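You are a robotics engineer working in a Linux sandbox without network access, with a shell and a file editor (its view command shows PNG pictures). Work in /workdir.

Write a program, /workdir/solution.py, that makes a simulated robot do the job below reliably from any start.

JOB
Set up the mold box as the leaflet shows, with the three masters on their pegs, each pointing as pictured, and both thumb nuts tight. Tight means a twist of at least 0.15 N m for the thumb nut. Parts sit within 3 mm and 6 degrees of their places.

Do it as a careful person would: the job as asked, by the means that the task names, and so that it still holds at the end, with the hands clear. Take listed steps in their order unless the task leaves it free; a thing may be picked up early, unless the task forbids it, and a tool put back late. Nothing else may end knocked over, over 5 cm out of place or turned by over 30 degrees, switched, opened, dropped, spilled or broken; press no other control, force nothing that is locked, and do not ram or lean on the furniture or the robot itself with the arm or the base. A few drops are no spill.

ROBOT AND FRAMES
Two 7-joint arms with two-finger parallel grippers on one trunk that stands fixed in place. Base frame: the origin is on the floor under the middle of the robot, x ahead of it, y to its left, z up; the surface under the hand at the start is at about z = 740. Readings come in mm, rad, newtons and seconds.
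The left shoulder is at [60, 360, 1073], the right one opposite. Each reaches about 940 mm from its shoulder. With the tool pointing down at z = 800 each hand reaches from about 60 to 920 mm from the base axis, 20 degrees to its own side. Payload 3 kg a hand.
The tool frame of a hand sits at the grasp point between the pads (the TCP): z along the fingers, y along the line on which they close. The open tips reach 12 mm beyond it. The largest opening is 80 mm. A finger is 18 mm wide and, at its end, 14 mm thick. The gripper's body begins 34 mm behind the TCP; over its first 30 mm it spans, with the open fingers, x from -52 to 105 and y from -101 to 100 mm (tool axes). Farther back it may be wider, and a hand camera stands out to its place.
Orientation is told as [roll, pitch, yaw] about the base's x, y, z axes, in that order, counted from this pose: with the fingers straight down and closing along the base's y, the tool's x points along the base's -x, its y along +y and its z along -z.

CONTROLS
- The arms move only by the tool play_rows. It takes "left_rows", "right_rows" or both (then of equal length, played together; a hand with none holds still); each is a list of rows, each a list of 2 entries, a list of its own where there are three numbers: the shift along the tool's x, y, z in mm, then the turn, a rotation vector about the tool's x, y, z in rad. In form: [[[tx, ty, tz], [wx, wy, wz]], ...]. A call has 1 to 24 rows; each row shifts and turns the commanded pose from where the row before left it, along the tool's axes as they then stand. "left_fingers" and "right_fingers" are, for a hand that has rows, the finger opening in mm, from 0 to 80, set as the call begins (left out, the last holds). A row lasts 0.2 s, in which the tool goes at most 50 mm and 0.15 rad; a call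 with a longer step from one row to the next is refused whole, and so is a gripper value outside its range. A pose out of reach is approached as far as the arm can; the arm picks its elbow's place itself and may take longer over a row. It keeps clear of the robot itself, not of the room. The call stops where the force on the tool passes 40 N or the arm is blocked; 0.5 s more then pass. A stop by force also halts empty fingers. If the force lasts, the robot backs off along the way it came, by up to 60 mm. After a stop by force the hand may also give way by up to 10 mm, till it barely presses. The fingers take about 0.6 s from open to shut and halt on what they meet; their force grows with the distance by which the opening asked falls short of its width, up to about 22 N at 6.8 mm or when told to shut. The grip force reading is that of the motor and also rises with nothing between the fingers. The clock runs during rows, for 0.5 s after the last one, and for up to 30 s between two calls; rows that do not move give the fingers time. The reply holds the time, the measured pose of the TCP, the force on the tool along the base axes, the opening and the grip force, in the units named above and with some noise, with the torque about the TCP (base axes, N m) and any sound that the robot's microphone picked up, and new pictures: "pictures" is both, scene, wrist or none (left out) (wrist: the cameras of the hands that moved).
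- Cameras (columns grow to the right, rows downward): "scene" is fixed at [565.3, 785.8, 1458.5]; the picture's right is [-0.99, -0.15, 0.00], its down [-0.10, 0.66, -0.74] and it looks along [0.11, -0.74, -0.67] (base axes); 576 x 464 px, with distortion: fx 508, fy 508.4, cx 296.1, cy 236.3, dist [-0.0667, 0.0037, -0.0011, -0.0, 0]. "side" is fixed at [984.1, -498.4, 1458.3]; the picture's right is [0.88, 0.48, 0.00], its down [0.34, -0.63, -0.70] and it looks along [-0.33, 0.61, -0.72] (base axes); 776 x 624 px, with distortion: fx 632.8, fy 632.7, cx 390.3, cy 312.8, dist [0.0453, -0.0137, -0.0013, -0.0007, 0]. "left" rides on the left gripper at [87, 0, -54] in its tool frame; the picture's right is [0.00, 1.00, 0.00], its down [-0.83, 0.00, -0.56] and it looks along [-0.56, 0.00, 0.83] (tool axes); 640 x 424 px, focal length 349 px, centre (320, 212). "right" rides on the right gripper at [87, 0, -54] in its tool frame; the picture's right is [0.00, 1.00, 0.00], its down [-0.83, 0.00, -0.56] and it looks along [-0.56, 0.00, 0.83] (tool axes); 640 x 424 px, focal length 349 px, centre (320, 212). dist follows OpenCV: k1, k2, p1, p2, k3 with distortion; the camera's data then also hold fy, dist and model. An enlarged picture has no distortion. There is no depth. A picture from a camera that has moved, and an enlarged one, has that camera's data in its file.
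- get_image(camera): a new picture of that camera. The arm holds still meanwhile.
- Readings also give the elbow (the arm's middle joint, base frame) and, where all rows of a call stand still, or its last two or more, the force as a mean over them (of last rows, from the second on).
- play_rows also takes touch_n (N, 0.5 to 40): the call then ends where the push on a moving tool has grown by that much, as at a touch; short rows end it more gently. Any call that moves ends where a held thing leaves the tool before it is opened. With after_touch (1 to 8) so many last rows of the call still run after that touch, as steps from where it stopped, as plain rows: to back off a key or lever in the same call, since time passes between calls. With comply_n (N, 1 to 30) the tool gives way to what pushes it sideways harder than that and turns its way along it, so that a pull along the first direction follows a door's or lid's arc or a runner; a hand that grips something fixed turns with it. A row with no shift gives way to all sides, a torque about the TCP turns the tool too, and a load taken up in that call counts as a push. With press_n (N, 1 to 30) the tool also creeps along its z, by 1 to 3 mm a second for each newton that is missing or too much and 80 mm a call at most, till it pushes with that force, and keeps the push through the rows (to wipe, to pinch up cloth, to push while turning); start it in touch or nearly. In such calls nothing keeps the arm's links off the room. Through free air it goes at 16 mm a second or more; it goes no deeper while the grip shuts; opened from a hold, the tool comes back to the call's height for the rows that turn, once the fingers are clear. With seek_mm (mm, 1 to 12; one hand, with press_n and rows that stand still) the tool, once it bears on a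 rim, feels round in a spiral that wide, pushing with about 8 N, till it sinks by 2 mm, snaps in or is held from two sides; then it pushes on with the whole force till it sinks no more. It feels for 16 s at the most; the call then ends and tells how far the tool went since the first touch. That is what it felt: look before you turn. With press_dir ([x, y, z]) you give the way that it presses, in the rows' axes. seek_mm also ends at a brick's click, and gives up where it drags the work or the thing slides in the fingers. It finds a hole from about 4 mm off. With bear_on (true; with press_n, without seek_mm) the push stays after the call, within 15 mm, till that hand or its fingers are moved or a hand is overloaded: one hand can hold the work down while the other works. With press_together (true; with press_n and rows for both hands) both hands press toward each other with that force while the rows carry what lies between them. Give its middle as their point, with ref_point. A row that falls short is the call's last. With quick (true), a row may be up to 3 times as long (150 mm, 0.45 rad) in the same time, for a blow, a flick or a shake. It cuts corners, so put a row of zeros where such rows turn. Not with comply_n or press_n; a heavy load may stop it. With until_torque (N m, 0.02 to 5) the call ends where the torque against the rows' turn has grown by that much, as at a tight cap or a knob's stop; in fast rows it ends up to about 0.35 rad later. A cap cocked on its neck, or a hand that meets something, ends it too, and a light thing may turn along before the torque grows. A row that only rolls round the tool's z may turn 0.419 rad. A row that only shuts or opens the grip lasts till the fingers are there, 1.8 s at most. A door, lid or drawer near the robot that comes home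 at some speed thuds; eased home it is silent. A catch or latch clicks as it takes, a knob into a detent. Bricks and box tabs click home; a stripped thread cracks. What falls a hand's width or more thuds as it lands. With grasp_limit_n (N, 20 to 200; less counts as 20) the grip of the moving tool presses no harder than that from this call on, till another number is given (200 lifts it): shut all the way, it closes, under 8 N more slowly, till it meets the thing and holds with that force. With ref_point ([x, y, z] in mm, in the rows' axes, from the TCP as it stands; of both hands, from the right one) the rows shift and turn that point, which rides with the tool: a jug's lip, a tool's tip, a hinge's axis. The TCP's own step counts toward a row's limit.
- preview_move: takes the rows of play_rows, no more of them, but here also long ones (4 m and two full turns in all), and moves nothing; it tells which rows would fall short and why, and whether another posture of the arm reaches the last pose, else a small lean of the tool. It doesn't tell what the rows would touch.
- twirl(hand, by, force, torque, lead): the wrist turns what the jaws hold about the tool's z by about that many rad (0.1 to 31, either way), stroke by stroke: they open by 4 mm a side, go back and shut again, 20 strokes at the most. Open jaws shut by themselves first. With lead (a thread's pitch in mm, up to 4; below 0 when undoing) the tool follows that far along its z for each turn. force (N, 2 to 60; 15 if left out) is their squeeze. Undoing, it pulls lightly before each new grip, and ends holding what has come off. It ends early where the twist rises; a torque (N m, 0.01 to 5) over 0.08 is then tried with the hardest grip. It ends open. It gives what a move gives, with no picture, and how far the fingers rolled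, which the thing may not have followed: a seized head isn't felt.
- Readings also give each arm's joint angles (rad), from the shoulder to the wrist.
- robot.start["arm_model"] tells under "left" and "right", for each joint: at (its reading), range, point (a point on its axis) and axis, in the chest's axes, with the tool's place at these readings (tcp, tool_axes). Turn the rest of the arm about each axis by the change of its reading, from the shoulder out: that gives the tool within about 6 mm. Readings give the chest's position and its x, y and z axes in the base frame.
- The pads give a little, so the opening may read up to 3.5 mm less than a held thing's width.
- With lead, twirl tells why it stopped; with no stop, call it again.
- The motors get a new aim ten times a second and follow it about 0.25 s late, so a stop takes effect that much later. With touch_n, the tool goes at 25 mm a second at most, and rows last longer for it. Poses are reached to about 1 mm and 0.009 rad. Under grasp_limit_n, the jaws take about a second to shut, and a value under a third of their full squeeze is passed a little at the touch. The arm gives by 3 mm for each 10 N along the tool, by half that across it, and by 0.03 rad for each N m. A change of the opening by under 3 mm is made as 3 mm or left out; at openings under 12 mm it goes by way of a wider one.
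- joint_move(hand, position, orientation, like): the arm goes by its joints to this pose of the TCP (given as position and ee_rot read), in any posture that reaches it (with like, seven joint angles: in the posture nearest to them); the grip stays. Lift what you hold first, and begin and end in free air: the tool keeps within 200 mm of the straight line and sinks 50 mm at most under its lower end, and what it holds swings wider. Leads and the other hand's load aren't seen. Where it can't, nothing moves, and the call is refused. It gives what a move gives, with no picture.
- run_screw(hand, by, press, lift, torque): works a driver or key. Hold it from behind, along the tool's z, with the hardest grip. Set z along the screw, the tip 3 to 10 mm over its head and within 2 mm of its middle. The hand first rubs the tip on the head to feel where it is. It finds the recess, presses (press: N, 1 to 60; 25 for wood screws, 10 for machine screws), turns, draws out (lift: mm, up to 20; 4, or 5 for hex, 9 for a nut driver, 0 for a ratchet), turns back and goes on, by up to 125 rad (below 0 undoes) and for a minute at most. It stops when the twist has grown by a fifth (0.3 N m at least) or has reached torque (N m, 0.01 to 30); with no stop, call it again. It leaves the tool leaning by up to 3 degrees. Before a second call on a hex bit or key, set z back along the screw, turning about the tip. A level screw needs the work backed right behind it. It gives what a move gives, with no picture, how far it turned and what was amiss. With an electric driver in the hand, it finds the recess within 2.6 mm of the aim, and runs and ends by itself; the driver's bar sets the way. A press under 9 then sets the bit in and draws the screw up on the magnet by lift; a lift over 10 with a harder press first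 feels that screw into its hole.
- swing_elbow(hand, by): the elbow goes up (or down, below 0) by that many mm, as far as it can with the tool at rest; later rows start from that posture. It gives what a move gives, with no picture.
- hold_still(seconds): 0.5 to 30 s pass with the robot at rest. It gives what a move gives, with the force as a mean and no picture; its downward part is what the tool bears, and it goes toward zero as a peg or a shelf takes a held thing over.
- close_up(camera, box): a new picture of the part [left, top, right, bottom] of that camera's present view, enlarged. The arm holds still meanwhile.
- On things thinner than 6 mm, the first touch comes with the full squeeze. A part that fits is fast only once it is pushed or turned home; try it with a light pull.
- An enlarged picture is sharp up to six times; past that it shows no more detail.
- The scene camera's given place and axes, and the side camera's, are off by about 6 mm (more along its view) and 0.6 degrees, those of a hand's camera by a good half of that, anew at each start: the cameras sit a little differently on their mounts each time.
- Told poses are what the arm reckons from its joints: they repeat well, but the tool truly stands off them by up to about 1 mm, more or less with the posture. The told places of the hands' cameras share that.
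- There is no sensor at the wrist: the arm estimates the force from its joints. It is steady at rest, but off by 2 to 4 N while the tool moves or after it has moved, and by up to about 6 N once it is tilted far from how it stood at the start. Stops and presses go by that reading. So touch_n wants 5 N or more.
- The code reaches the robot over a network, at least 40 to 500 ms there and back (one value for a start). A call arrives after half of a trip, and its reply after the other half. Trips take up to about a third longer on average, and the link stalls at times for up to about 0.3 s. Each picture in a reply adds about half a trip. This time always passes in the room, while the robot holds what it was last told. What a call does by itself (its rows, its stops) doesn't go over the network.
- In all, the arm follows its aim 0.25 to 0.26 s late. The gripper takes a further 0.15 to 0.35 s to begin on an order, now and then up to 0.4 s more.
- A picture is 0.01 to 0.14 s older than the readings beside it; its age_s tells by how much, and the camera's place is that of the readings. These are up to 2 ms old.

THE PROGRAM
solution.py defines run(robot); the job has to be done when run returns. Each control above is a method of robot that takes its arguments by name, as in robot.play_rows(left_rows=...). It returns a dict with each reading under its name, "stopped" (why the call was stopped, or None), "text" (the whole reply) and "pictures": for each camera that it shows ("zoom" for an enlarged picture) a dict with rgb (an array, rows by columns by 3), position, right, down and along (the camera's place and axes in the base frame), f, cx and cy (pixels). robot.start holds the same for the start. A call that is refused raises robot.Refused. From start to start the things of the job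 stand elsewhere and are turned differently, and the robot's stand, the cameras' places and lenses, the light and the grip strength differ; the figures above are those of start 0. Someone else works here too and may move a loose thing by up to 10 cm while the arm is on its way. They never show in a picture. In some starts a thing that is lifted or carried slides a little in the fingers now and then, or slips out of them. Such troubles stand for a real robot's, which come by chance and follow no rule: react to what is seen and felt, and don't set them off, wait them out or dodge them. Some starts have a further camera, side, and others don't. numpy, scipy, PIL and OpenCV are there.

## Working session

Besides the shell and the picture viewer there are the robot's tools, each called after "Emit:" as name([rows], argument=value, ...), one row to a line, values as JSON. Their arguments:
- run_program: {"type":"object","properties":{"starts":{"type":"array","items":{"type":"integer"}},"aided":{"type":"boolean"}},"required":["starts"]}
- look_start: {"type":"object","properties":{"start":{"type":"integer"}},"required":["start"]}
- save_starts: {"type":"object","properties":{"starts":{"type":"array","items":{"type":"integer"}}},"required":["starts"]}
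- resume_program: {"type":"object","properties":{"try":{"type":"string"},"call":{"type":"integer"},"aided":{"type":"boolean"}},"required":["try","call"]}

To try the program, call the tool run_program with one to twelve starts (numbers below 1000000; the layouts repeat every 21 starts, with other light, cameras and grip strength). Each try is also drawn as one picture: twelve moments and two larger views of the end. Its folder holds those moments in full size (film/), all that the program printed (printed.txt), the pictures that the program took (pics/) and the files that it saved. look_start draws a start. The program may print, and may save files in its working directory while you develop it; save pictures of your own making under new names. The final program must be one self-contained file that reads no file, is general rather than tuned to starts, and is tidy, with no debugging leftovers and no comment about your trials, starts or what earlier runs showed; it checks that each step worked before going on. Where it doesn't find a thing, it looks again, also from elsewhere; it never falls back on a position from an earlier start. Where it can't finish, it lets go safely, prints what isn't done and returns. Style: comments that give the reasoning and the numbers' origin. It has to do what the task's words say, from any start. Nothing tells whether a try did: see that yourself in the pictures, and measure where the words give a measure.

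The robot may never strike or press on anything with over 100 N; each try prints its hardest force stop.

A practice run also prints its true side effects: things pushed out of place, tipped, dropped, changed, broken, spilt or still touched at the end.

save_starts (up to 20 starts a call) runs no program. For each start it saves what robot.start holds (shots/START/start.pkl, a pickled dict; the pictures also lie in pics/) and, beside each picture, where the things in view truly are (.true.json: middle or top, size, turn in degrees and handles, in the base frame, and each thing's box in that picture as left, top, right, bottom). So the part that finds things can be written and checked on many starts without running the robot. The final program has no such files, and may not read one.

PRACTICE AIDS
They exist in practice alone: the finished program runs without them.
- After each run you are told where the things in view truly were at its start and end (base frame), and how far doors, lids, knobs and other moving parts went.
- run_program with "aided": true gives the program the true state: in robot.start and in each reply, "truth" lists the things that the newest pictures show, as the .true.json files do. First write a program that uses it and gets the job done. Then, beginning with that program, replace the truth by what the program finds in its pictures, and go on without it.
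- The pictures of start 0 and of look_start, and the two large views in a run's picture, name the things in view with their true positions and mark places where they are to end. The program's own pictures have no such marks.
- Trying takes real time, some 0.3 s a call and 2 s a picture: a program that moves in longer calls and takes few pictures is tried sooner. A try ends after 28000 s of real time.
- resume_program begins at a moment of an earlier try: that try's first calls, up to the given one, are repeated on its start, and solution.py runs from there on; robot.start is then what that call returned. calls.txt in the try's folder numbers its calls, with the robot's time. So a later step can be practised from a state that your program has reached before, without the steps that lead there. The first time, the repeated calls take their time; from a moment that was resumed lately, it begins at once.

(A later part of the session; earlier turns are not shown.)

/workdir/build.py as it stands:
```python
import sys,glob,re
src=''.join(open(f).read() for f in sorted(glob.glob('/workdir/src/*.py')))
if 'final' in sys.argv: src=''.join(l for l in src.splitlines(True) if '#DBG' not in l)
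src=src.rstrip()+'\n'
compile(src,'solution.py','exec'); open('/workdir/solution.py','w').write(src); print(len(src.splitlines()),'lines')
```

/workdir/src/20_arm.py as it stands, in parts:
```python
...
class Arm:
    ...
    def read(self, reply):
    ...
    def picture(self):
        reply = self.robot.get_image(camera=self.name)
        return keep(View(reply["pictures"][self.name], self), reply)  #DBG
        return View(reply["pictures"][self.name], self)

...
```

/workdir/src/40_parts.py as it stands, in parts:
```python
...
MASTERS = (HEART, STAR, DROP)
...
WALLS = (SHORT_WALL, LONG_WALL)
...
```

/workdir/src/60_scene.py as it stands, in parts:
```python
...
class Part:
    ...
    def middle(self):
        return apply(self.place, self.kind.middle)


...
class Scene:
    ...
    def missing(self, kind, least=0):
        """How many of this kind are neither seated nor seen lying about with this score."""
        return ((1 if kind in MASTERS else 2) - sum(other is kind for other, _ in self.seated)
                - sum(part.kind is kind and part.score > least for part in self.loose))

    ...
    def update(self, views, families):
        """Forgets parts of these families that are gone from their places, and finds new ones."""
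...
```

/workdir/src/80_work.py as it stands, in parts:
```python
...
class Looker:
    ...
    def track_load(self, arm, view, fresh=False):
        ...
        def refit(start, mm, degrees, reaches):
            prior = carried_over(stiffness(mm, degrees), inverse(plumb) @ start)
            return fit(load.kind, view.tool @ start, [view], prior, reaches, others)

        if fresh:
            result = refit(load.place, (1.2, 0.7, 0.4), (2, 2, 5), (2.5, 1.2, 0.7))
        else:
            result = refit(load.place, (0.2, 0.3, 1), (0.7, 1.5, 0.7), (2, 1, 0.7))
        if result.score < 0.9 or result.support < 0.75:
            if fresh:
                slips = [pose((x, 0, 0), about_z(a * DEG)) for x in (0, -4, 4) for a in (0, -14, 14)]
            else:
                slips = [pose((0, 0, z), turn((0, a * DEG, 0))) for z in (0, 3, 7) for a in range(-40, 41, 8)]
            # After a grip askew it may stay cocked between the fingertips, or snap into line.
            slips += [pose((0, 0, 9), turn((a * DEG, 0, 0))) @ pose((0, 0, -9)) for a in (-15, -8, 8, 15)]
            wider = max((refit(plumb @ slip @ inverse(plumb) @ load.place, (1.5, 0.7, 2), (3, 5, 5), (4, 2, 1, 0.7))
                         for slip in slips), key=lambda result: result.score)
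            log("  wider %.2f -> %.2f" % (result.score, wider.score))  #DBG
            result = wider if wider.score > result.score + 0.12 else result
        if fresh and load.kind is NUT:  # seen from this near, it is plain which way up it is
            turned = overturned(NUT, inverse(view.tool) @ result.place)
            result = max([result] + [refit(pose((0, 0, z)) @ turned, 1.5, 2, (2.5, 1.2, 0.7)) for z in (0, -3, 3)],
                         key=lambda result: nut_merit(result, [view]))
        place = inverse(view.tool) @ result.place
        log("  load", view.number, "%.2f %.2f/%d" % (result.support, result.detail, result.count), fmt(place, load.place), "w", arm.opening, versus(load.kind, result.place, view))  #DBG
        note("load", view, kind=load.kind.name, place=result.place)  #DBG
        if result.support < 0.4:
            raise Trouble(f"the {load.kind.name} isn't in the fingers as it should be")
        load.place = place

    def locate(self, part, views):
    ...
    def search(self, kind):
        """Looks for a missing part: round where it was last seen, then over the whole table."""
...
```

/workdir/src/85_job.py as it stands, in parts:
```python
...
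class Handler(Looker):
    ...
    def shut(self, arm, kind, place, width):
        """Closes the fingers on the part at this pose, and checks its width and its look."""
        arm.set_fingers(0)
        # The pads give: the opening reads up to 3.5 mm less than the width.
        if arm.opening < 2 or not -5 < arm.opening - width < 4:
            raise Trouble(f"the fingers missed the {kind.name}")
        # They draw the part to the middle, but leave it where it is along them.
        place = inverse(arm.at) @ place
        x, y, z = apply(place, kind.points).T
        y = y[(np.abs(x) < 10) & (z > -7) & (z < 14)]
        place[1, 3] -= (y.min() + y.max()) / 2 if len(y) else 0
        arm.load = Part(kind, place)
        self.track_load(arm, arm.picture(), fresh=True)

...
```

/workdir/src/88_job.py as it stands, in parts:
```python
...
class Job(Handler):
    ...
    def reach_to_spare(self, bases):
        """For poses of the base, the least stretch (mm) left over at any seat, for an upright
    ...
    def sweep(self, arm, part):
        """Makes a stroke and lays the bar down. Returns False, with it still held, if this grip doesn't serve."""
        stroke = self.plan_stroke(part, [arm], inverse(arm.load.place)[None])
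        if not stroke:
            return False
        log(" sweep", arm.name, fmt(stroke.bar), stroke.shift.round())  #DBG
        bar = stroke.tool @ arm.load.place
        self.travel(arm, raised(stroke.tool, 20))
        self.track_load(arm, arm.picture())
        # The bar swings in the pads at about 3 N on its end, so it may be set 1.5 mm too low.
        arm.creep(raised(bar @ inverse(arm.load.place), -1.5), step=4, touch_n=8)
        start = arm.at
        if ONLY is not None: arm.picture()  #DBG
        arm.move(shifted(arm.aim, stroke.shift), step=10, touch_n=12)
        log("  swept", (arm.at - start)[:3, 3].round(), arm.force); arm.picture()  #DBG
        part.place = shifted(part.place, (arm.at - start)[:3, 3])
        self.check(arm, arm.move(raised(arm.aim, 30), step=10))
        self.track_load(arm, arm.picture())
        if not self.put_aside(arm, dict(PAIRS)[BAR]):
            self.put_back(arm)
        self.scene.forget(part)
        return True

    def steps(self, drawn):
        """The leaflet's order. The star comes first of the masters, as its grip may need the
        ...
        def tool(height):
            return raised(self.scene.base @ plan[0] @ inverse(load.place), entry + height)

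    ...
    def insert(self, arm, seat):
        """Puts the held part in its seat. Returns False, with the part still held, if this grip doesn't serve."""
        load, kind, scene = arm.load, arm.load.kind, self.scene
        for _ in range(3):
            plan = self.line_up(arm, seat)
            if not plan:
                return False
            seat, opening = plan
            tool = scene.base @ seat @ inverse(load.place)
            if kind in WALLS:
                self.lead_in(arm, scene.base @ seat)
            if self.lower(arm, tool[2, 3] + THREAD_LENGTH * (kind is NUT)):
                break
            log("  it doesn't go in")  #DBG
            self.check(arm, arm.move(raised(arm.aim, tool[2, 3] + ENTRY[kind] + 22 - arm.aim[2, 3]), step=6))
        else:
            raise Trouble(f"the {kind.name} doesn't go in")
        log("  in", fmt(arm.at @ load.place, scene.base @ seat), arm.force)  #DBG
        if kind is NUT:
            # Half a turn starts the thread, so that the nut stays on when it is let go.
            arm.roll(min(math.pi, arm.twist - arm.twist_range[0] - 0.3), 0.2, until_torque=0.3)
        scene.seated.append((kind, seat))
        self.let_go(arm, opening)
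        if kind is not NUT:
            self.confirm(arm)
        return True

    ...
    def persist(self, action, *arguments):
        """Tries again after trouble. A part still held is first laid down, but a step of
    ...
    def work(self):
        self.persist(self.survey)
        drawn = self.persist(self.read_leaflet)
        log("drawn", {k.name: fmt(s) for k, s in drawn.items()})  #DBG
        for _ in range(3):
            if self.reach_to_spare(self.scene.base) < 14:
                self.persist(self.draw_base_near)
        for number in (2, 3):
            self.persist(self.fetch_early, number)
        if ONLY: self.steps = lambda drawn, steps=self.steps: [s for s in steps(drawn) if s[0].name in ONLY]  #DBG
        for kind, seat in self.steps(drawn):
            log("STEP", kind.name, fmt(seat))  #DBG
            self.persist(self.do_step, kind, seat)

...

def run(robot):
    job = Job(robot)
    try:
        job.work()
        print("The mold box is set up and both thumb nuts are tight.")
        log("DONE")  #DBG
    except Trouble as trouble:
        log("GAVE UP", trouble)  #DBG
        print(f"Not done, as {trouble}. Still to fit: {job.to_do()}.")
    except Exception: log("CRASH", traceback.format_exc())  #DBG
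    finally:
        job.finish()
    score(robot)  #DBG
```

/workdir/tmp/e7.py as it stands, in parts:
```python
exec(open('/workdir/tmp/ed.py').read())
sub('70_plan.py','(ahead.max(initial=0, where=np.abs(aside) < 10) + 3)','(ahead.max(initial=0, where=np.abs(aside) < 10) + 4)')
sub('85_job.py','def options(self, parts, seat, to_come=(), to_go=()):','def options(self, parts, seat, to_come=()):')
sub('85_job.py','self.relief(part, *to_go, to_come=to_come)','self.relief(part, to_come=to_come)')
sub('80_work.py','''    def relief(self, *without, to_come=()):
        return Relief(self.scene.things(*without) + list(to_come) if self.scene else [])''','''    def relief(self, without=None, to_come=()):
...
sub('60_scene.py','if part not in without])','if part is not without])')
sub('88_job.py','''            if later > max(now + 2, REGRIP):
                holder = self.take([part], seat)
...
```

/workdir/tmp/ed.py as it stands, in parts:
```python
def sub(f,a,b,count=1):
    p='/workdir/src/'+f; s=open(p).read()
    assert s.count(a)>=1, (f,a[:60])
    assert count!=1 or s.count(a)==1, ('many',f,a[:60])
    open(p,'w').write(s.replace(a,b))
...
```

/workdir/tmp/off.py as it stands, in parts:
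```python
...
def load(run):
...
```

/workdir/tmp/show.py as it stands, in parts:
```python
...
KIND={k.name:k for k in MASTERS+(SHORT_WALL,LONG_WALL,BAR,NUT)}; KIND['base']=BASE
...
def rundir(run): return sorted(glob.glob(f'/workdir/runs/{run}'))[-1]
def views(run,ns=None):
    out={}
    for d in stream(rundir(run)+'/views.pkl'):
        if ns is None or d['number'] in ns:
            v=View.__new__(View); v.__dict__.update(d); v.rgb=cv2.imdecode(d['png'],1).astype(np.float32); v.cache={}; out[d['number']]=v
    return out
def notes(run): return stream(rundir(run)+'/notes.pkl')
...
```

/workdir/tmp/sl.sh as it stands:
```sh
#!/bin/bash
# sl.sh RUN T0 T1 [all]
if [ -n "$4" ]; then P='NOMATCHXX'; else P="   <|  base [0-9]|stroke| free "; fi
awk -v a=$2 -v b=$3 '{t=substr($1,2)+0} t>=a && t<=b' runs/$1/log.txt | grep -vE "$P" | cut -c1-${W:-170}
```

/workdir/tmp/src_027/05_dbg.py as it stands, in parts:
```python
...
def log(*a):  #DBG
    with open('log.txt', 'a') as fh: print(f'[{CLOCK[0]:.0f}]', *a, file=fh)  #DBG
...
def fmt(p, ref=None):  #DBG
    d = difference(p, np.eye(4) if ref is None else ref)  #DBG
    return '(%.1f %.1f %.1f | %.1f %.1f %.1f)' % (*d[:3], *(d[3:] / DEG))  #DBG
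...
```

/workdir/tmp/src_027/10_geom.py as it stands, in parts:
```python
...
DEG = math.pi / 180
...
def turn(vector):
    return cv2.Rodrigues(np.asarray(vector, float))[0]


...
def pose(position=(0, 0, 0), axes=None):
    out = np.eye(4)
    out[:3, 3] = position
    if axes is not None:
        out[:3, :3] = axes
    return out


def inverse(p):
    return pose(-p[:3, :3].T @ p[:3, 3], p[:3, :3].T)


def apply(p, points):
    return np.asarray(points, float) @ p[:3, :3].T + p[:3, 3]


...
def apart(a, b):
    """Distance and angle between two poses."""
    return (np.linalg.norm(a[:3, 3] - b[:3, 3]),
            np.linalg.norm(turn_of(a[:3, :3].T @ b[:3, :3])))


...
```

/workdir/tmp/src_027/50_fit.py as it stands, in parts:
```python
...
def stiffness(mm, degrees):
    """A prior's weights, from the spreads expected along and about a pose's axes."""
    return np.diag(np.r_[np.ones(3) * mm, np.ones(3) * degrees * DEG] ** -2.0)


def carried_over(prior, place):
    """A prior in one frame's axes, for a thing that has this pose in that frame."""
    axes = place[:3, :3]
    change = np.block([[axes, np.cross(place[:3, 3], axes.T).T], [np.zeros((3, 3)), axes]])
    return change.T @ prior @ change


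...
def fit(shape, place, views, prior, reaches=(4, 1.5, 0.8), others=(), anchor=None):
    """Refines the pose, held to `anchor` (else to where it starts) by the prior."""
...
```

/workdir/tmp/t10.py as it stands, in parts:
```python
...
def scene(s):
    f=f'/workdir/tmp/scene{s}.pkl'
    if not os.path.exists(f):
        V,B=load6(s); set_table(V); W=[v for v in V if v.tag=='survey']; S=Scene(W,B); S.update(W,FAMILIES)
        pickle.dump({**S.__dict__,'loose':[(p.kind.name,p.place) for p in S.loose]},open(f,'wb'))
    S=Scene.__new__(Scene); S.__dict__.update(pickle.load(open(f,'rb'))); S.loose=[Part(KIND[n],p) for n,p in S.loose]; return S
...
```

View /workdir/tmp/m1.png

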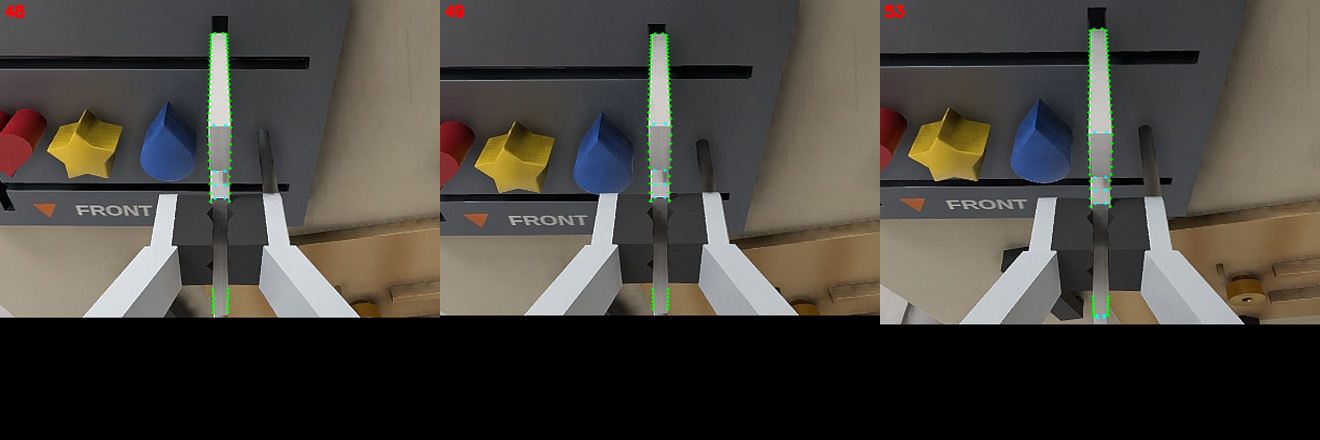

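```bash
cd /workdir && ls runs/*/views.pkl | wc -l; cat > tmp/t54.py <<'EOF'
import sys,re,os
__name__='x'
exec(open('/workdir/tmp/show.py').read())
runs=sorted(r.split('/')[-2] for r in glob.glob('/workdir/runs/0[23]*/views.pkl') if int(r.split('/')[-2][:3])>=23)
tot=0
for run in runs[int(sys.argv[1])::2]:
    L=open(rundir(run)+'/log.txt').read().splitlines(); prev=None; todo=[]
    for l in L:
        if ' at grasp' in l or '  taken' in l: prev=None
        m=re.search(r'  load (\d+) ([\d.]+) ([\d.]+)/',l)
        if m:
            n=int(m[1]); s=float(m[2])+.4*float(m[3])
            if prev: 
                tot+=1
                if s<prev[1]-0.1 and s>=0.9: todo.append((prev,n,s))
            prev=(n,s)
    if not todo: continue
    N={d['number']:d for d in notes(run) if d['tag']=='load'}
    V=views(run,[t[1] for t in todo]+[t[0][0] for t in todo])
    for (n0,s0),n,s in todo:
        v=V[n]; kind=KIND[N[n]['kind']]; p0=inverse(V[n0].tool)@N[n0]['place']
        plumb=pose(axes=turn((0,math.atan2(-v.tool[2,0],-v.tool[2,2]),0)))
        slips=[pose((0,0,z),turn((0,a*DEG,0))) for z in (0,3,7) for a in range(-40,41,8)]+[pose((0,0,9),turn((a*DEG,0,0)))@pose((0,0,-9)) for a in (-15,-8,8,15)]
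        def refit(start): return fit(kind,v.tool@start,[v],carried_over(stiffness((1.5,.7,2),(3,5,5)),inverse(plumb)@start),(4,2,1,.7),[])
        w=max((refit(plumb@sl@inverse(plumb)@p0) for sl in slips),key=lambda r:r.score)
        print(run,n,kind.name,'%.2f>%.2f wider %.2f'%(s0,s,w.score),fmt(inverse(v.tool)@w.place,p0) if w.score>s+.12 else '',flush=True)
print(tot)
EOF
export OMP_NUM_THREADS=1 OPENBLAS_NUM_THREADS=1; (timeout 560 python tmp/t54.py 0 > tmp/o1.txt & timeout 560 python tmp/t54.py 1 > tmp/o2.txt; wait); cat tmp/o1.txt tmp/o2.txt | wc -l;  cat tmp/o1.txt tmp/o2.txt | grep -E '\(|^[0-9]+$'
```

```text
100
53
023_start110 71 long wall 1.12>0.99 wider 1.11 (7.0 -1.1 -2.4 | -1.4 -9.1 0.2)
023_start126 79 clamp bar 1.17>0.96 wider 1.21 (6.3 -0.2 4.9 | -0.2 -12.1 -0.5)
026_start147 67 long wall 1.12>0.92 wider 1.04 (6.0 -1.4 -2.3 | -1.1 -4.4 -0.4)
584
023_start113 25 heart 1.18>1.05 wider 1.33 (1.7 0.1 -1.1 | -0.0 2.3 -0.8)
025_start121 35 drop 1.21>1.05 wider 1.17 (-1.3 0.0 0.1 | 0.1 -1.4 0.3)
025_start123 46 short wall 1.17>1.02 wider 1.17 (1.7 0.3 -3.7 | 0.7 -4.9 -0.1)
030_start205 48 short wall 1.24>0.97 wider 1.24 (0.1 0.4 -8.3 | 0.5 0.7 0.1)
030_start205 60 short wall 1.25>0.99 wider 1.26 (-1.7 -1.5 -12.2 | -1.7 0.1 -0.0)
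574
```

```bash
cd /workdir; for c in "023_start110 71" "023_start126 79" "026_start147 67" "023_start113 25" "025_start123 46" "030_start205 60"; do set -- $c; echo "== $c"; grep -A9 -E "  load $2 " runs/$1/log.txt | grep -vE "  base |   at |   <" | cut -c1-150 | head -7; done
```

```text
== 023_start110 71
[518]   load 71 0.99 0.00/96 (6.4 -1.0 -2.2 | -1.4 -7.9 0.2) w 4.4 
[520]   load 72 1.00 0.29/108 (0.8 -0.1 0.4 | -0.1 -1.2 0.0) w 4.4 
[523]   hover (-0.2 -0.6 1.0 | 0.0 -0.3 0.0)
[527]   down 8 -0.5 [ 0.2 -1.2  1. ]
[532]   led None (-0.2 -1.3 -2.6 | -0.5 -0.6 -0.1) [-1.  -0.3 -0.4]
[534]   down 8 1.0 [-2.2 -0.1  2.5]
[535]   in (-0.0 -0.4 3.4 | 0.0 -0.0 0.1) [-0.3  0.2  0.3]
== 023_start126 79
[496]   load 79 0.70 0.65/61 (2.4 -0.1 2.1 | -0.8 -7.8 -0.3) w 18.8 
[498]   load 80 0.95 0.61/59 (1.1 -0.2 1.2 | -0.3 -2.8 -0.4) w 18.8 
[498]  aside clamp bar cost 2.4 (568.0 -50.0 744.5 | 0.0 0.0 0.0)
[513]  grasp clamp bar left cost 1.0 grip (0.0 0.0 13.8 | 0.0 0.0 -0.0) open 40
== 026_start147 67
[440]   load 67 0.80 0.29/79 (-0.3 0.9 0.7 | 0.4 0.4 -0.4) w 4.3 
[441]   load 68 0.79 0.29/79 (-0.2 -0.0 0.2 | -0.1 0.2 0.0) w 4.3 
[443]   hover (0.2 0.0 -0.5 | 0.1 -0.1 0.0)
[447]   down 8 -0.6 [-1.3  1.9  6.4]
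[452]   led None (-2.9 0.1 -5.8 | 0.1 0.1 -0.1) [-2.5 -3.5  9.5]
[454]   down 8 6.6 [ 0.4 -0.4  0.6]
== 023_start113 25
[194]   load 25 0.73 0.81/64 (-0.0 0.1 -4.2 | -0.1 2.9 -0.5) w 24.5 
[196]   load 26 0.89 0.78/67 (0.2 -0.0 0.6 | -0.2 0.3 0.0) w 24.5 
[198]   hover (-0.1 -0.3 0.6 | 0.1 -0.1 -0.3)
[200]   down 8 3.4 [ 1.8 -1.8 -2.3]
[202]   down 14 -2.7 [ 2.9 -1.9 -0.9]
[203]   in (-1.2 0.4 -2.7 | -0.0 0.2 0.3) [ 2.6 -1.9 -0.7]
== 025_start123 46
[268]   load 46 0.88 0.35/92 (2.5 0.1 -0.8 | 0.7 -3.2 0.0) w 4.4 
[269]   load 47 0.87 0.38/95 (0.2 0.0 -0.4 | 0.0 -0.4 0.0) w 4.4 
[271]   hover (1.0 -0.1 0.3 | 0.1 0.0 -0.0)
[274]   led None (1.3 -0.6 -3.8 | 0.3 -0.7 0.1) [-1.9  0.3  5.7]
[276]   down 8 4.7 [1.6 1.4 1.8]
[278]   down 14 4.3 [-2.7  3.3 13.8]
== 030_start205 60
[498]   load 60 0.88 0.27/72 (-4.1 -1.2 -4.7 | -1.4 5.1 -0.1) w 3.9 
[499]   load 61 0.86 0.41/72 (-3.6 -0.3 -3.1 | -0.6 4.0 0.2) w 3.9 
[502]   hover (0.3 -0.5 -0.4 | 0.1 0.0 -0.3)
[505]   led None (1.2 1.4 -5.0 | 0.1 0.2 -0.3) [-1.5  2.8 11.8]
[507]   down 8 8.7 [-2.   1.5  2.1]
[509]   down 14 8.5 [-3.3  0.5 -1. ]
```

```bash
cd /workdir && cat > tmp/e8.py <<'EOF'
exec(open('/workdir/tmp/ed.py').read())
sub('80_work.py','if result.score < 0.9 or result.support < 0.75:','if result.score < max(0.9, load.score - 0.1) or result.support < 0.75:')
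sub('80_work.py','for z in (0, 3, 7) for a in range(-40, 41, 8)]','for z in (0, 3, 7, 11) for a in range(-40, 41, 8)]')
sub('80_work.py','''as it should be")
        load.place = place
''','''as it should be")
        load.place, load.score = place, result.score
''')
sub('85_job.py','arm.load = Part(kind, place)','arm.load = Part(kind, place, 0)')
sub('88_job.py','''        if ONLY is not None: arm.picture()  #DBG
''','''        arm.picture()  #DBG
''')
sub('88_job.py','''def run(robot):
''','''def run(robot):
    robot = robot if 'arm_model' in robot.start and robot.start['clock'] < 1 else Resumed(robot)  #DBG
''')
sub('88_job.py','''        for _ in range(3):
            if self.reach_to_spare(self.scene.base) < 14:''','''        if PRE: preset(self, drawn)  #DBG
        for _ in range(3):
            if self.reach_to_spare(self.scene.base) < 14:''')
sub('88_job.py','''        for number in (2, 3):
            self.persist(self.fetch_early, number)
''','''        for number in (2, 3):
            if PRE: continue  #DBG
            self.persist(self.fetch_early, number)
''')
sub('88_job.py','''            log("STEP", kind.name, fmt(seat))  #DBG
''','''            if any(k is kind and apart(s, seat)[0] < 1 for k, s in self.done): continue  #DBG
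            if len(self.done) >= LAST: break  #DBG
            log("STEP", kind.name, fmt(seat))  #DBG
''')
open('/workdir/src/05_dbg.py','a').write('''PRE, LAST = 0, 99  #DBG
class Resumed:  #DBG
    def __init__(self, robot):  #DBG
        self.robot = robot; self.start = dict(robot.start); self.start['pictures'] = {}  #DBG
        for n in ('left', 'right'): self.start['pictures'][n] = robot.get_image(camera=n)['pictures'][n]  #DBG
        self.start['arm_model'] = {n: dict(point=[[60.0, 360.0 * s, 0.0]], axis={6: [0, 0, s]}, range={6: [-3.64774, 2.07694]}) for n, s in (('left', 1), ('right', -1))}  #DBG
        self.start.update({k: v for k, v in robot.hold_still(seconds=0.5).items() if k != 'pictures'})  #DBG
    def __getattr__(self, name): return getattr(self.robot, name)  #DBG
def preset(job, drawn):  #DBG
    sc = job.scene; job.done = job.steps(drawn)[:PRE]; sc.seated = list(job.done)  #DBG
    sc.loose = [p for p in sc.loose if p.kind not in MASTERS + WALLS and not np.all(np.abs(apply(inverse(sc.base), p.middle)[:2]) < (110, 76))]  #DBG
    for kind in WALLS[::-1]:  #DBG
        if sc.missing(kind): sc.last_seen[kind] = sc.rack[:3, 3] + (0, 0, 20); job.search(kind)  #DBG
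    log('preset', [(p.kind.name, p.middle.round()) for p in sc.loose])  #DBG
''')
EOF
python tmp/e8.py; sed -i 's/^PRE, LAST = .*/PRE, LAST = 0, 1  #DBG/' src/05_dbg.py; python build.py
```

```text
2687 lines
```

Emit:
resume_program(try="029_start205", call=150)

```text
start 205: the program ran to its end; ended at 580 s after 122 calls; force stops 0; side effects: none; picture: runs/031_start205/film.png
truly, at the start (base frame, mm): mold base middle [590.0, 180.0, 779.0], turned -13.0 degrees; heart master middle [767.0, 57.0, 756.0], turned -116.0 degrees; star master middle [871.0, -51.0, 748.0], turned 48.0 degrees; drop master middle [818.0, 0.0, 753.0], turned 179.0 degrees; short wall middle [624.0, 440.0, 769.0], turned -90.0 degrees; long wall middle [678.0, 440.0, 769.0], turned -90.0 degrees; clamp bar middle [563.0, -4.0, 747.0], turned 95.0 degrees; short wall middle [732.0, 440.0, 769.0], turned -90.0 degrees; long wall middle [786.0, 440.0, 769.0], turned -90.0 degrees; clamp bar middle [677.0, -143.0, 751.0], turned 47.0 degrees; thumb nut middle [705.0, -24.0, 755.0], turned 73.0 degrees; thumb nut middle [766.0, 108.0, 747.0], turned -156.0 degrees
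truly, at the end (base frame, mm): mold base middle [590.0, 180.0, 779.0], turned -13.0 degrees; heart master middle [767.0, 57.0, 756.0], turned -116.0 degrees; star master middle [591.0, 181.0, 764.0], turned -14.0 degrees; drop master middle [818.0, 0.0, 753.0], turned 179.0 degrees; short wall middle [624.0, 440.0, 769.0], turned -90.0 degrees; long wall middle [678.0, 440.0, 769.0], turned -90.0 degrees; clamp bar middle [500.0, 30.0, 747.0], turned 99.0 degrees; short wall middle [732.0, 440.0, 769.0], turned -90.0 degrees; long wall middle [786.0, 440.0, 769.0], turned -90.0 degrees; clamp bar middle [677.0, -143.0, 751.0], turned 47.0 degrees; thumb nut middle [705.0, -24.0, 755.0], turned 73.0 degrees; thumb nut middle [766.0, 108.0, 747.0], turned -156.0 degrees
Trying again: the star can't be gripped where it lies
The mold box is set up and both thumb nuts are tight.
```

```bash
cd /workdir && W=170 tmp/sl.sh 031_start205 330 600 | grep -v "   at " | grep -v "patch clamp" | head -60
```

```text
[331] base (590.2 179.6 756.0 | 0.0 0.0 -13.1)  ['(-0.3 2.2 -2.3 | -0.2 0.0 0.2)', '(1.2 1.0 -3.7 | 0.3 -0.3 -0.2)']
[331]   patch heart [771.  56. 752.] 0.97 0.39 ('(765.9 57.2 748.0 | 1.0 -0.4 64.7)', np.float32(0.9387133))
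[331]   patch drop [817.   2. 752.] 0.98 0.71 ('(813.8 2.8 744.9 | 47.0 -0.2 173.1)', np.float32(0.8468934))
[331]   patch thumb nut [707. -24. 752.] 0.99 0.82 ('(704.7 -23.8 747.8 | -0.0 0.0 -141.5)', np.float32(0.9935665))
[331]   patch thumb nut [763. 107. 752.] 0.99 0.74 ('(766.1 107.7 739.6 | -0.0 0.0 151.0)', np.float32(0.89586353))
[331]   patch star [926. -87. 752.] 0.93 0.75 ('(932.0 -88.4 739.5 | -0.0 -0.0 -21.8)', np.float32(0.6865421))
[331] loose ['short w', 'long wa', 'short w', 'long wa', 'heart', 'drop', 'thumb n', 'thumb n', 'star', 'clamp b', 'clamp b']
[352] drawn {'heart': '(-34.0 0.0 0.0 | 0.0 0.0 180.0)', 'star': '(0.0 0.0 0.0 | 0.0 0.0 0.0)', 'drop': '(34.0 0.0 0.0 | 0.0 0.0 0.0)'}
[352]  later clamp bar [563.  -4. 747.] 0.4 > 1.4
[352]  later clamp bar [ 677. -143.  751.] 1.8 > 2.2
[352]  later thumb nut [705. -24. 755.] 0.0 > 0.0
[352]  later thumb nut [766. 108. 747.] 0.0 > 0.0
[352] STEP star (0.0 0.0 0.0 | 0.0 0.0 0.0)
[352]  rough
[352] TROUBLE the star can't be gripped where it lies 
[387]    elbow right [ 0.117  0.742  0.246  1.386 -0.216  0.824  0.112]
[389]   patch star [927. -91. 752.] 0.93 0.71 ('(931.7 -89.0 740.2 | 0.0 -0.0 -21.7)', np.float32(0.8234679))
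[389]  rough
[389]  rake star [932. -88. 748.] (911.2 -99.8 760.3 | -1.6 5.9 30.0) [-117.  -67.   -0.]
[389]  grasp clamp bar right cost 5.3 grip (34.0 -0.0 15.1 | 46.6 -0.0 173.9) open 28
[415]   locate clamp bar [17, 18] 0.72 0.91/278 (562.9 -4.3 744.4 | -0.0 -0.0 -85.5) 
[433]   wider 0.87 -> 0.89
[433]   load 19 0.74 0.33/34 (-0.1 -0.9 0.4 | -0.2 -0.0 1.1) w 19.2 
[435]   lifted [ 1.2  1.3 -1.3] [-0.13  0.1   0.12]
[436]  sweep right (911.2 -99.8 760.3 | -1.6 5.9 30.0) [-117.  -67.   -0.]
[439]    elbow right [ 0.393  0.611  0.138  2.047  1.018  0.475 -2.073]
[444]   wider 0.83 -> 0.92
[444]   load 20 0.67 0.41/34 (0.1 -0.0 0.2 | 0.0 -0.2 0.1) w 19.2 
[455]   swept [-118.  -67.   -1.] [ 0.5  1.3 -1.3]
[456]   load 23 0.80 0.58/34 (0.1 -0.0 -1.6 | 0.0 -0.8 0.0) w 19.2 
[456]  aside clamp bar cost 1.1 (500.0 30.0 744.5 | 0.0 0.0 -80.0)
[483]   patch star [ 815. -155.  752.] 0.89 0.76 ('(817.2 -153.8 740.5 | 0.0 -0.0 -97.5)', np.float32(0.7564602))
[483]  grasp star right cost 1.6 grip (0.8 -1.1 19.5 | -0.0 -0.0 -144.0) open 46
[490]   locate star [27, 28] 0.83 0.73/177 (817.0 -153.9 740.4 | -0.0 0.0 -169.1) 
[498]   wider 1.02 -> 1.04
[498]   load 29 0.75 0.67/59 (0.1 0.3 -0.1 | 0.6 0.1 -0.1) w 26.0 
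[500]   lifted [-0.3  2.5 -1.6] [-0.27 -0.08 -0.04]
[510]   socket 30 0.93 (0.3 1.1 1.2 | -0.3 0.6 -0.0) [0.3  0.46 0.86 0.46 0.33]
[512]    elbow left [ 2.475 -0.251 -2.274  2.295  1.203  0.916 -2.304]
[516]    unwind left [ 2.14   1.005 -2.393  2.69   0.63   1.356 -0.688]
[522]  aside star cost 1.6 (540.0 -70.0 740.0 | 0.0 0.0 0.0)
[526]    elbow right [ 0.138  0.298  0.206  2.206  1.51   0.984 -2.782]
[535]  grasp star left cost 0.1 grip (0.0 1.4 19.5 | 0.0 0.0 -0.0) open 46
[539]    unwind right [ 0.473 -0.853 -0.525  2.721 -0.417  1.23   0.258]
[547]   locate star [31, 32] 0.92 0.81/178 (540.3 -71.0 739.7 | 0.0 -0.0 0.5) 
[554]   load 33 0.87 0.77/59 (0.2 0.1 0.1 | 0.3 0.8 0.3) w 26.0 
[556]   lifted [-1.3  1.8 -1. ] [-0.25 -0.24 -0.26]
[560]   load 34 0.87 0.80/60 (0.2 -0.0 -0.2 | -0.0 -0.7 0.1) w 26.0 
[562]   load 35 0.85 0.78/60 (0.0 -0.0 -0.0 | -0.0 -0.2 -0.0) w 26.0 
[564]   hover (-0.2 0.1 0.2 | 0.3 0.1 0.2)
[566]   down 8 -0.3 [ 0.7 -1.   1.1]
[567]   in (0.6 -0.4 -0.3 | -0.3 0.0 -0.2) [ 0.6 -1.2  0.9]
[575]   confirm star 36 0.97 0.80/122 (0.2 -0.1 -0.1 | 0.1 0.0 -0.4) 
[575] DONE
```

```bash
cd /workdir && export OMP_NUM_THREADS=1; python tmp/show.py 031_start205 f20 f21 f22 f23; sed -i 's/^PRE, LAST = .*/PRE, LAST = 4, 5  #DBG/' src/05_dbg.py; python build.py
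```

```text
2687 lines
```

View /workdir/tmp/m1.png

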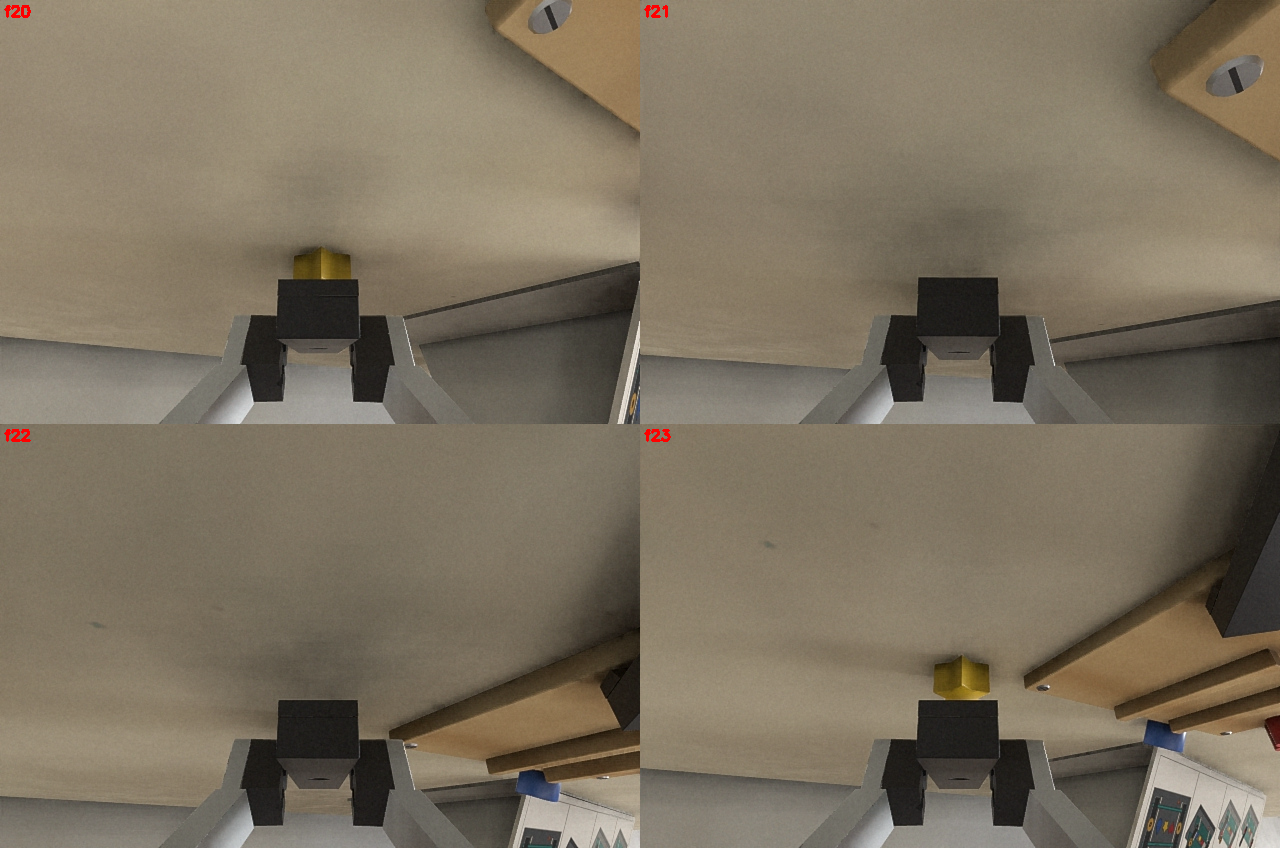

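Emit:
resume_program(try="029_start207", call=276)

```text
start 207: the program ran to its end; ended at 876 s after 147 calls; force stops 0; side effects: none; picture: runs/032_start207/film.png
truly, at the start (base frame, mm): mold base middle [738.0, 11.0, 779.0], turned 116.0 degrees; heart master middle [714.0, -190.0, 756.0], turned 96.0 degrees; star master middle [501.0, -164.0, 748.0], turned 10.0 degrees; drop master middle [744.0, -316.0, 756.0], turned -113.0 degrees; short wall middle [624.0, 240.0, 769.0], turned -90.0 degrees; long wall middle [678.0, 240.0, 769.0], turned -90.0 degrees; clamp bar middle [528.0, -243.0, 747.0], turned -2.0 degrees; short wall middle [732.0, 240.0, 769.0], turned -90.0 degrees; long wall middle [786.0, 240.0, 769.0], turned -90.0 degrees; clamp bar middle [530.0, -61.0, 747.0], turned 48.0 degrees; thumb nut middle [620.0, -406.0, 747.0], turned 116.0 degrees; thumb nut middle [855.0, -266.0, 747.0], turned 19.0 degrees
truly, at the end (base frame, mm): mold base middle [720.0, -3.0, 779.0], turned 107.0 degrees; heart master middle [729.0, -35.0, 764.0], turned 107.0 degrees; star master middle [718.0, -3.0, 764.0], turned 107.0 degrees; drop master middle [708.0, 29.0, 764.0], turned 106.0 degrees; short wall middle [735.0, -57.0, 772.0], turned 17.0 degrees; long wall middle [678.0, 240.0, 769.0], turned -90.0 degrees; clamp bar middle [528.0, -243.0, 747.0], turned -2.0 degrees; short wall middle [704.0, 51.0, 772.0], turned -163.0 degrees; long wall middle [786.0, 240.0, 769.0], turned -90.0 degrees; clamp bar middle [561.0, -30.0, 747.0], turned 0.0 degrees; thumb nut middle [620.0, -406.0, 747.0], turned 116.0 degrees; thumb nut middle [855.0, -266.0, 747.0], turned 19.0 degrees
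Trying again: the short wall can't be gripped where it lies
The mold box is set up and both thumb nuts are tight.
```

```bash
cd /workdir && W=170 tmp/sl.sh 032_start207 625 900 | grep -v "   at " | grep -v "patch clamp" | grep -vE "patch .* 0\.[0-4][0-9] 0\." | head -70
```

```text
[634] drawn {'heart': '(-34.0 0.0 0.0 | 0.0 0.0 180.0)', 'star': '(0.0 0.0 0.0 | 0.0 0.0 0.0)', 'drop': '(34.0 0.0 0.0 | 0.0 0.0 0.0)'}
[648]   patch long wall [679. 240. 769.] 0.97 0.87 ('(678.4 240.1 743.9 | 1.1 0.5 90.1)', np.float32(0.96676713))
[648]   patch long wall [787. 240. 769.] 0.98 0.88 ('(786.3 239.9 744.2 | 1.0 0.6 90.2)', np.float32(0.99361634))
[659]   patch short wall [625. 240. 769.] 0.74 0.30 ('(692.6 191.2 756.4 | 66.5 73.4 73.4)', np.float32(0.8727727))
[675]    unwind left [ 0.386 -0.805 -0.463  2.716 -0.349  1.201  0.188]
[687] preset [('thumb nut', array([ 620., -407.,  747.])), ('thumb nut', array([ 855., -266.,  747.])), ('clamp bar', array([ 528., -244.,  747.])), ('clamp bar', array([
[687] STEP short wall (56.0 0.0 -8.0 | 0.0 0.0 90.0)
[687]  rough
[687] TROUBLE the short wall can't be gripped where it lies 
[705]   patch short wall [625. 240. 769.] 0.98 0.47 ('(740.4 195.8 756.4 | 71.8 -65.2 -65.2)', np.float32(0.8771597))
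[705]  rough
[705]  rake short wall [716. 194. 756.] (712.3 169.7 765.0 | 5.2 4.4 -99.9) [ 31. 177.  -0.]
[705]  grasp clamp bar left cost 2.4 grip (28.0 0.0 13.8 | 0.0 0.0 180.0) open 40
[724]   locate clamp bar [31, 32] 0.98 0.87/278 (530.7 -62.1 744.6 | 0.0 -0.0 48.4) 
[732]   load 33 0.90 0.87/66 (-0.5 0.3 0.2 | 0.5 0.1 -0.5) w 19.2 
[734]   lifted [ 0.5  0.  -3.6] [ 0.13  0.09 -0.27]
[735]  sweep left (712.3 169.7 765.0 | 5.2 4.4 -99.9) [ 31. 177.  -0.]
[742]   load 34 0.90 0.87/67 (-0.0 -0.1 0.1 | -0.0 0.3 0.1) w 19.2 
[753]   swept [ 32. 177.  -1.] [ 1.3 -0.2  1.6]
[755]   load 37 0.98 0.87/65 (-0.1 -0.0 0.5 | -0.2 0.7 0.1) w 19.2 
[755]  aside clamp bar cost 1.1 (560.0 -30.0 744.5 | 0.0 0.0 0.0)
[784]   patch short wall [733. 240. 769.] 0.91 0.53 ('(774.8 358.2 755.4 | 56.0 -83.4 -67.1)', np.float32(0.9594883))
[784]  grasp short wall left cost 8.6 grip (-25.0 10.5 24.0 | 0.0 127.3 127.3) open 68
[793]   locate short wall [41, 42] 0.90 0.62/330 (774.6 357.7 755.1 | 56.3 -82.3 -68.0) 
[802]   load 43 0.89 0.45/133 (-0.7 -0.4 -0.1 | 0.4 0.3 -0.3) w 46.9 
[803]   lifted [ 1.5  0.  -3.2] [ 0.02  0.09 -0.25]
[804]  aside short wall cost inf (520.0 70.0 740.0 | 0.0 0.0 0.0)
[804]  hand over short wall cost -4.2 (26.8 0.0 44.9 | 28.2 -0.0 177.8) [ 0.08 -0.95 -0.29] [ 0.22  0.31 -0.92]
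[814]   wider 0.85 -> 0.86
[814]   load 44 0.63 0.56/133 (0.2 -0.5 -0.0 | -0.3 -0.0 -0.3) w 46.9 
[825]   offered 45 0.89 (-1.8 -2.4 0.4 | -0.2 0.1 0.2)
[830]   taken 4.5 5.000000000000001 (-0.1 -0.2 0.3 | -0.1 0.3 -0.1) [-0.6 -1.9  2.1]
[844]   load 46 0.80 0.24/51 (0.2 0.1 -0.2 | -0.0 0.5 -0.1) w 4.5 
[852]   load 47 1.00 0.36/52 (-0.1 0.1 -0.1 | 0.1 0.0 -0.0) w 4.5 
[853]   load 48 1.00 0.36/52 (-0.0 0.0 -0.0 | -0.0 -0.0 -0.0) w 4.5 
[855]   hover (-0.4 0.4 -0.1 | 0.1 -0.1 -0.0)
[859]   led None (1.3 0.6 0.8 | 0.0 0.0 -0.3) [-1.1 -1.1  1.3]
[860]   down 8 0.9 [-1.2 -1.4  2.5]
[862]   in (-0.0 0.3 0.9 | -0.1 -0.0 0.1) [-0.9 -1.4  2.7]
[868]    elbow right [ 0.881  0.777 -0.333  1.642  0.267  0.485  0.161]
[871]   confirm short wall 49 0.87 0.87/232 (-0.4 -0.2 0.1 | -0.1 -0.1 0.1) 
[871] DONE
```

```bash
cd /workdir && sed -i 's/^PRE, LAST = .*/PRE, LAST = 8, 9  #DBG/' src/05_dbg.py; python build.py
```

```text
2687 lines
```

Emit:
resume_program(try="029_start202", call=449)

```text
start 202: the program ran to its end; ended at 1967 s after 599 calls; force stops 0; side effects: none; picture: runs/033_start202/film.png
truly, at the start (base frame, mm): mold base middle [785.0, 21.0, 779.0], turned 173.0 degrees; heart master middle [623.0, -259.0, 748.0], turned -161.0 degrees; star master middle [567.0, -208.0, 748.0], turned 110.0 degrees; drop master middle [692.0, -136.0, 756.0], turned -100.0 degrees; short wall middle [674.0, 290.0, 769.0], turned -90.0 degrees; long wall middle [728.0, 290.0, 769.0], turned -90.0 degrees; clamp bar middle [586.0, -104.0, 747.0], turned -142.0 degrees; short wall middle [782.0, 290.0, 769.0], turned -90.0 degrees; long wall middle [836.0, 290.0, 769.0], turned -90.0 degrees; clamp bar middle [892.0, -240.0, 747.0], turned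 89.0 degrees; thumb nut middle [715.0, -202.0, 755.0], turned -27.0 degrees; thumb nut middle [600.0, 112.0, 747.0], turned 110.0 degrees
truly, at the end (base frame, mm): mold base middle [685.0, 7.0, 779.0], turned 162.0 degrees; heart master middle [717.0, -4.0, 764.0], turned 162.0 degrees; star master middle [684.0, 6.0, 764.0], turned 161.0 degrees; drop master middle [652.0, 15.0, 764.0], turned 162.0 degrees; short wall middle [738.0, -11.0, 772.0], turned -108.0 degrees; long wall middle [697.0, 41.0, 772.0], turned 161.0 degrees; clamp bar middle [757.0, -17.0, 799.0], turned -103.0 degrees; short wall middle [632.0, 24.0, 772.0], turned -108.0 degrees; long wall middle [674.0, -28.0, 772.0], turned -18.0 degrees; clamp bar middle [566.0, -150.0, 747.0], turned -157.0 degrees; thumb nut middle [715.0, -202.0, 755.0], turned -27.0 degrees; thumb nut middle [546.0, -50.0, 747.0], turned 36.0 degrees
Trying again: the base is not where it was
Trying again: the clamp bar doesn't go in
Trying again: the clamp bar doesn't go in
Trying again: the clamp bar doesn't go in
Trying again: the clamp bar doesn't go in
Trying again: the clamp bar doesn't go in
Trying again: the clamp bar doesn't go in
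Trying again: the clamp bar doesn't go in
Trying again: the clamp bar doesn't go in
Trying again: the clamp bar doesn't go in
Trying again: the clamp bar doesn't go in
Trying again: the clamp bar doesn't go in
Not done, as the clamp bar doesn't go in. Still to fit: clamp bar, thumb nut, thumb nut.
```

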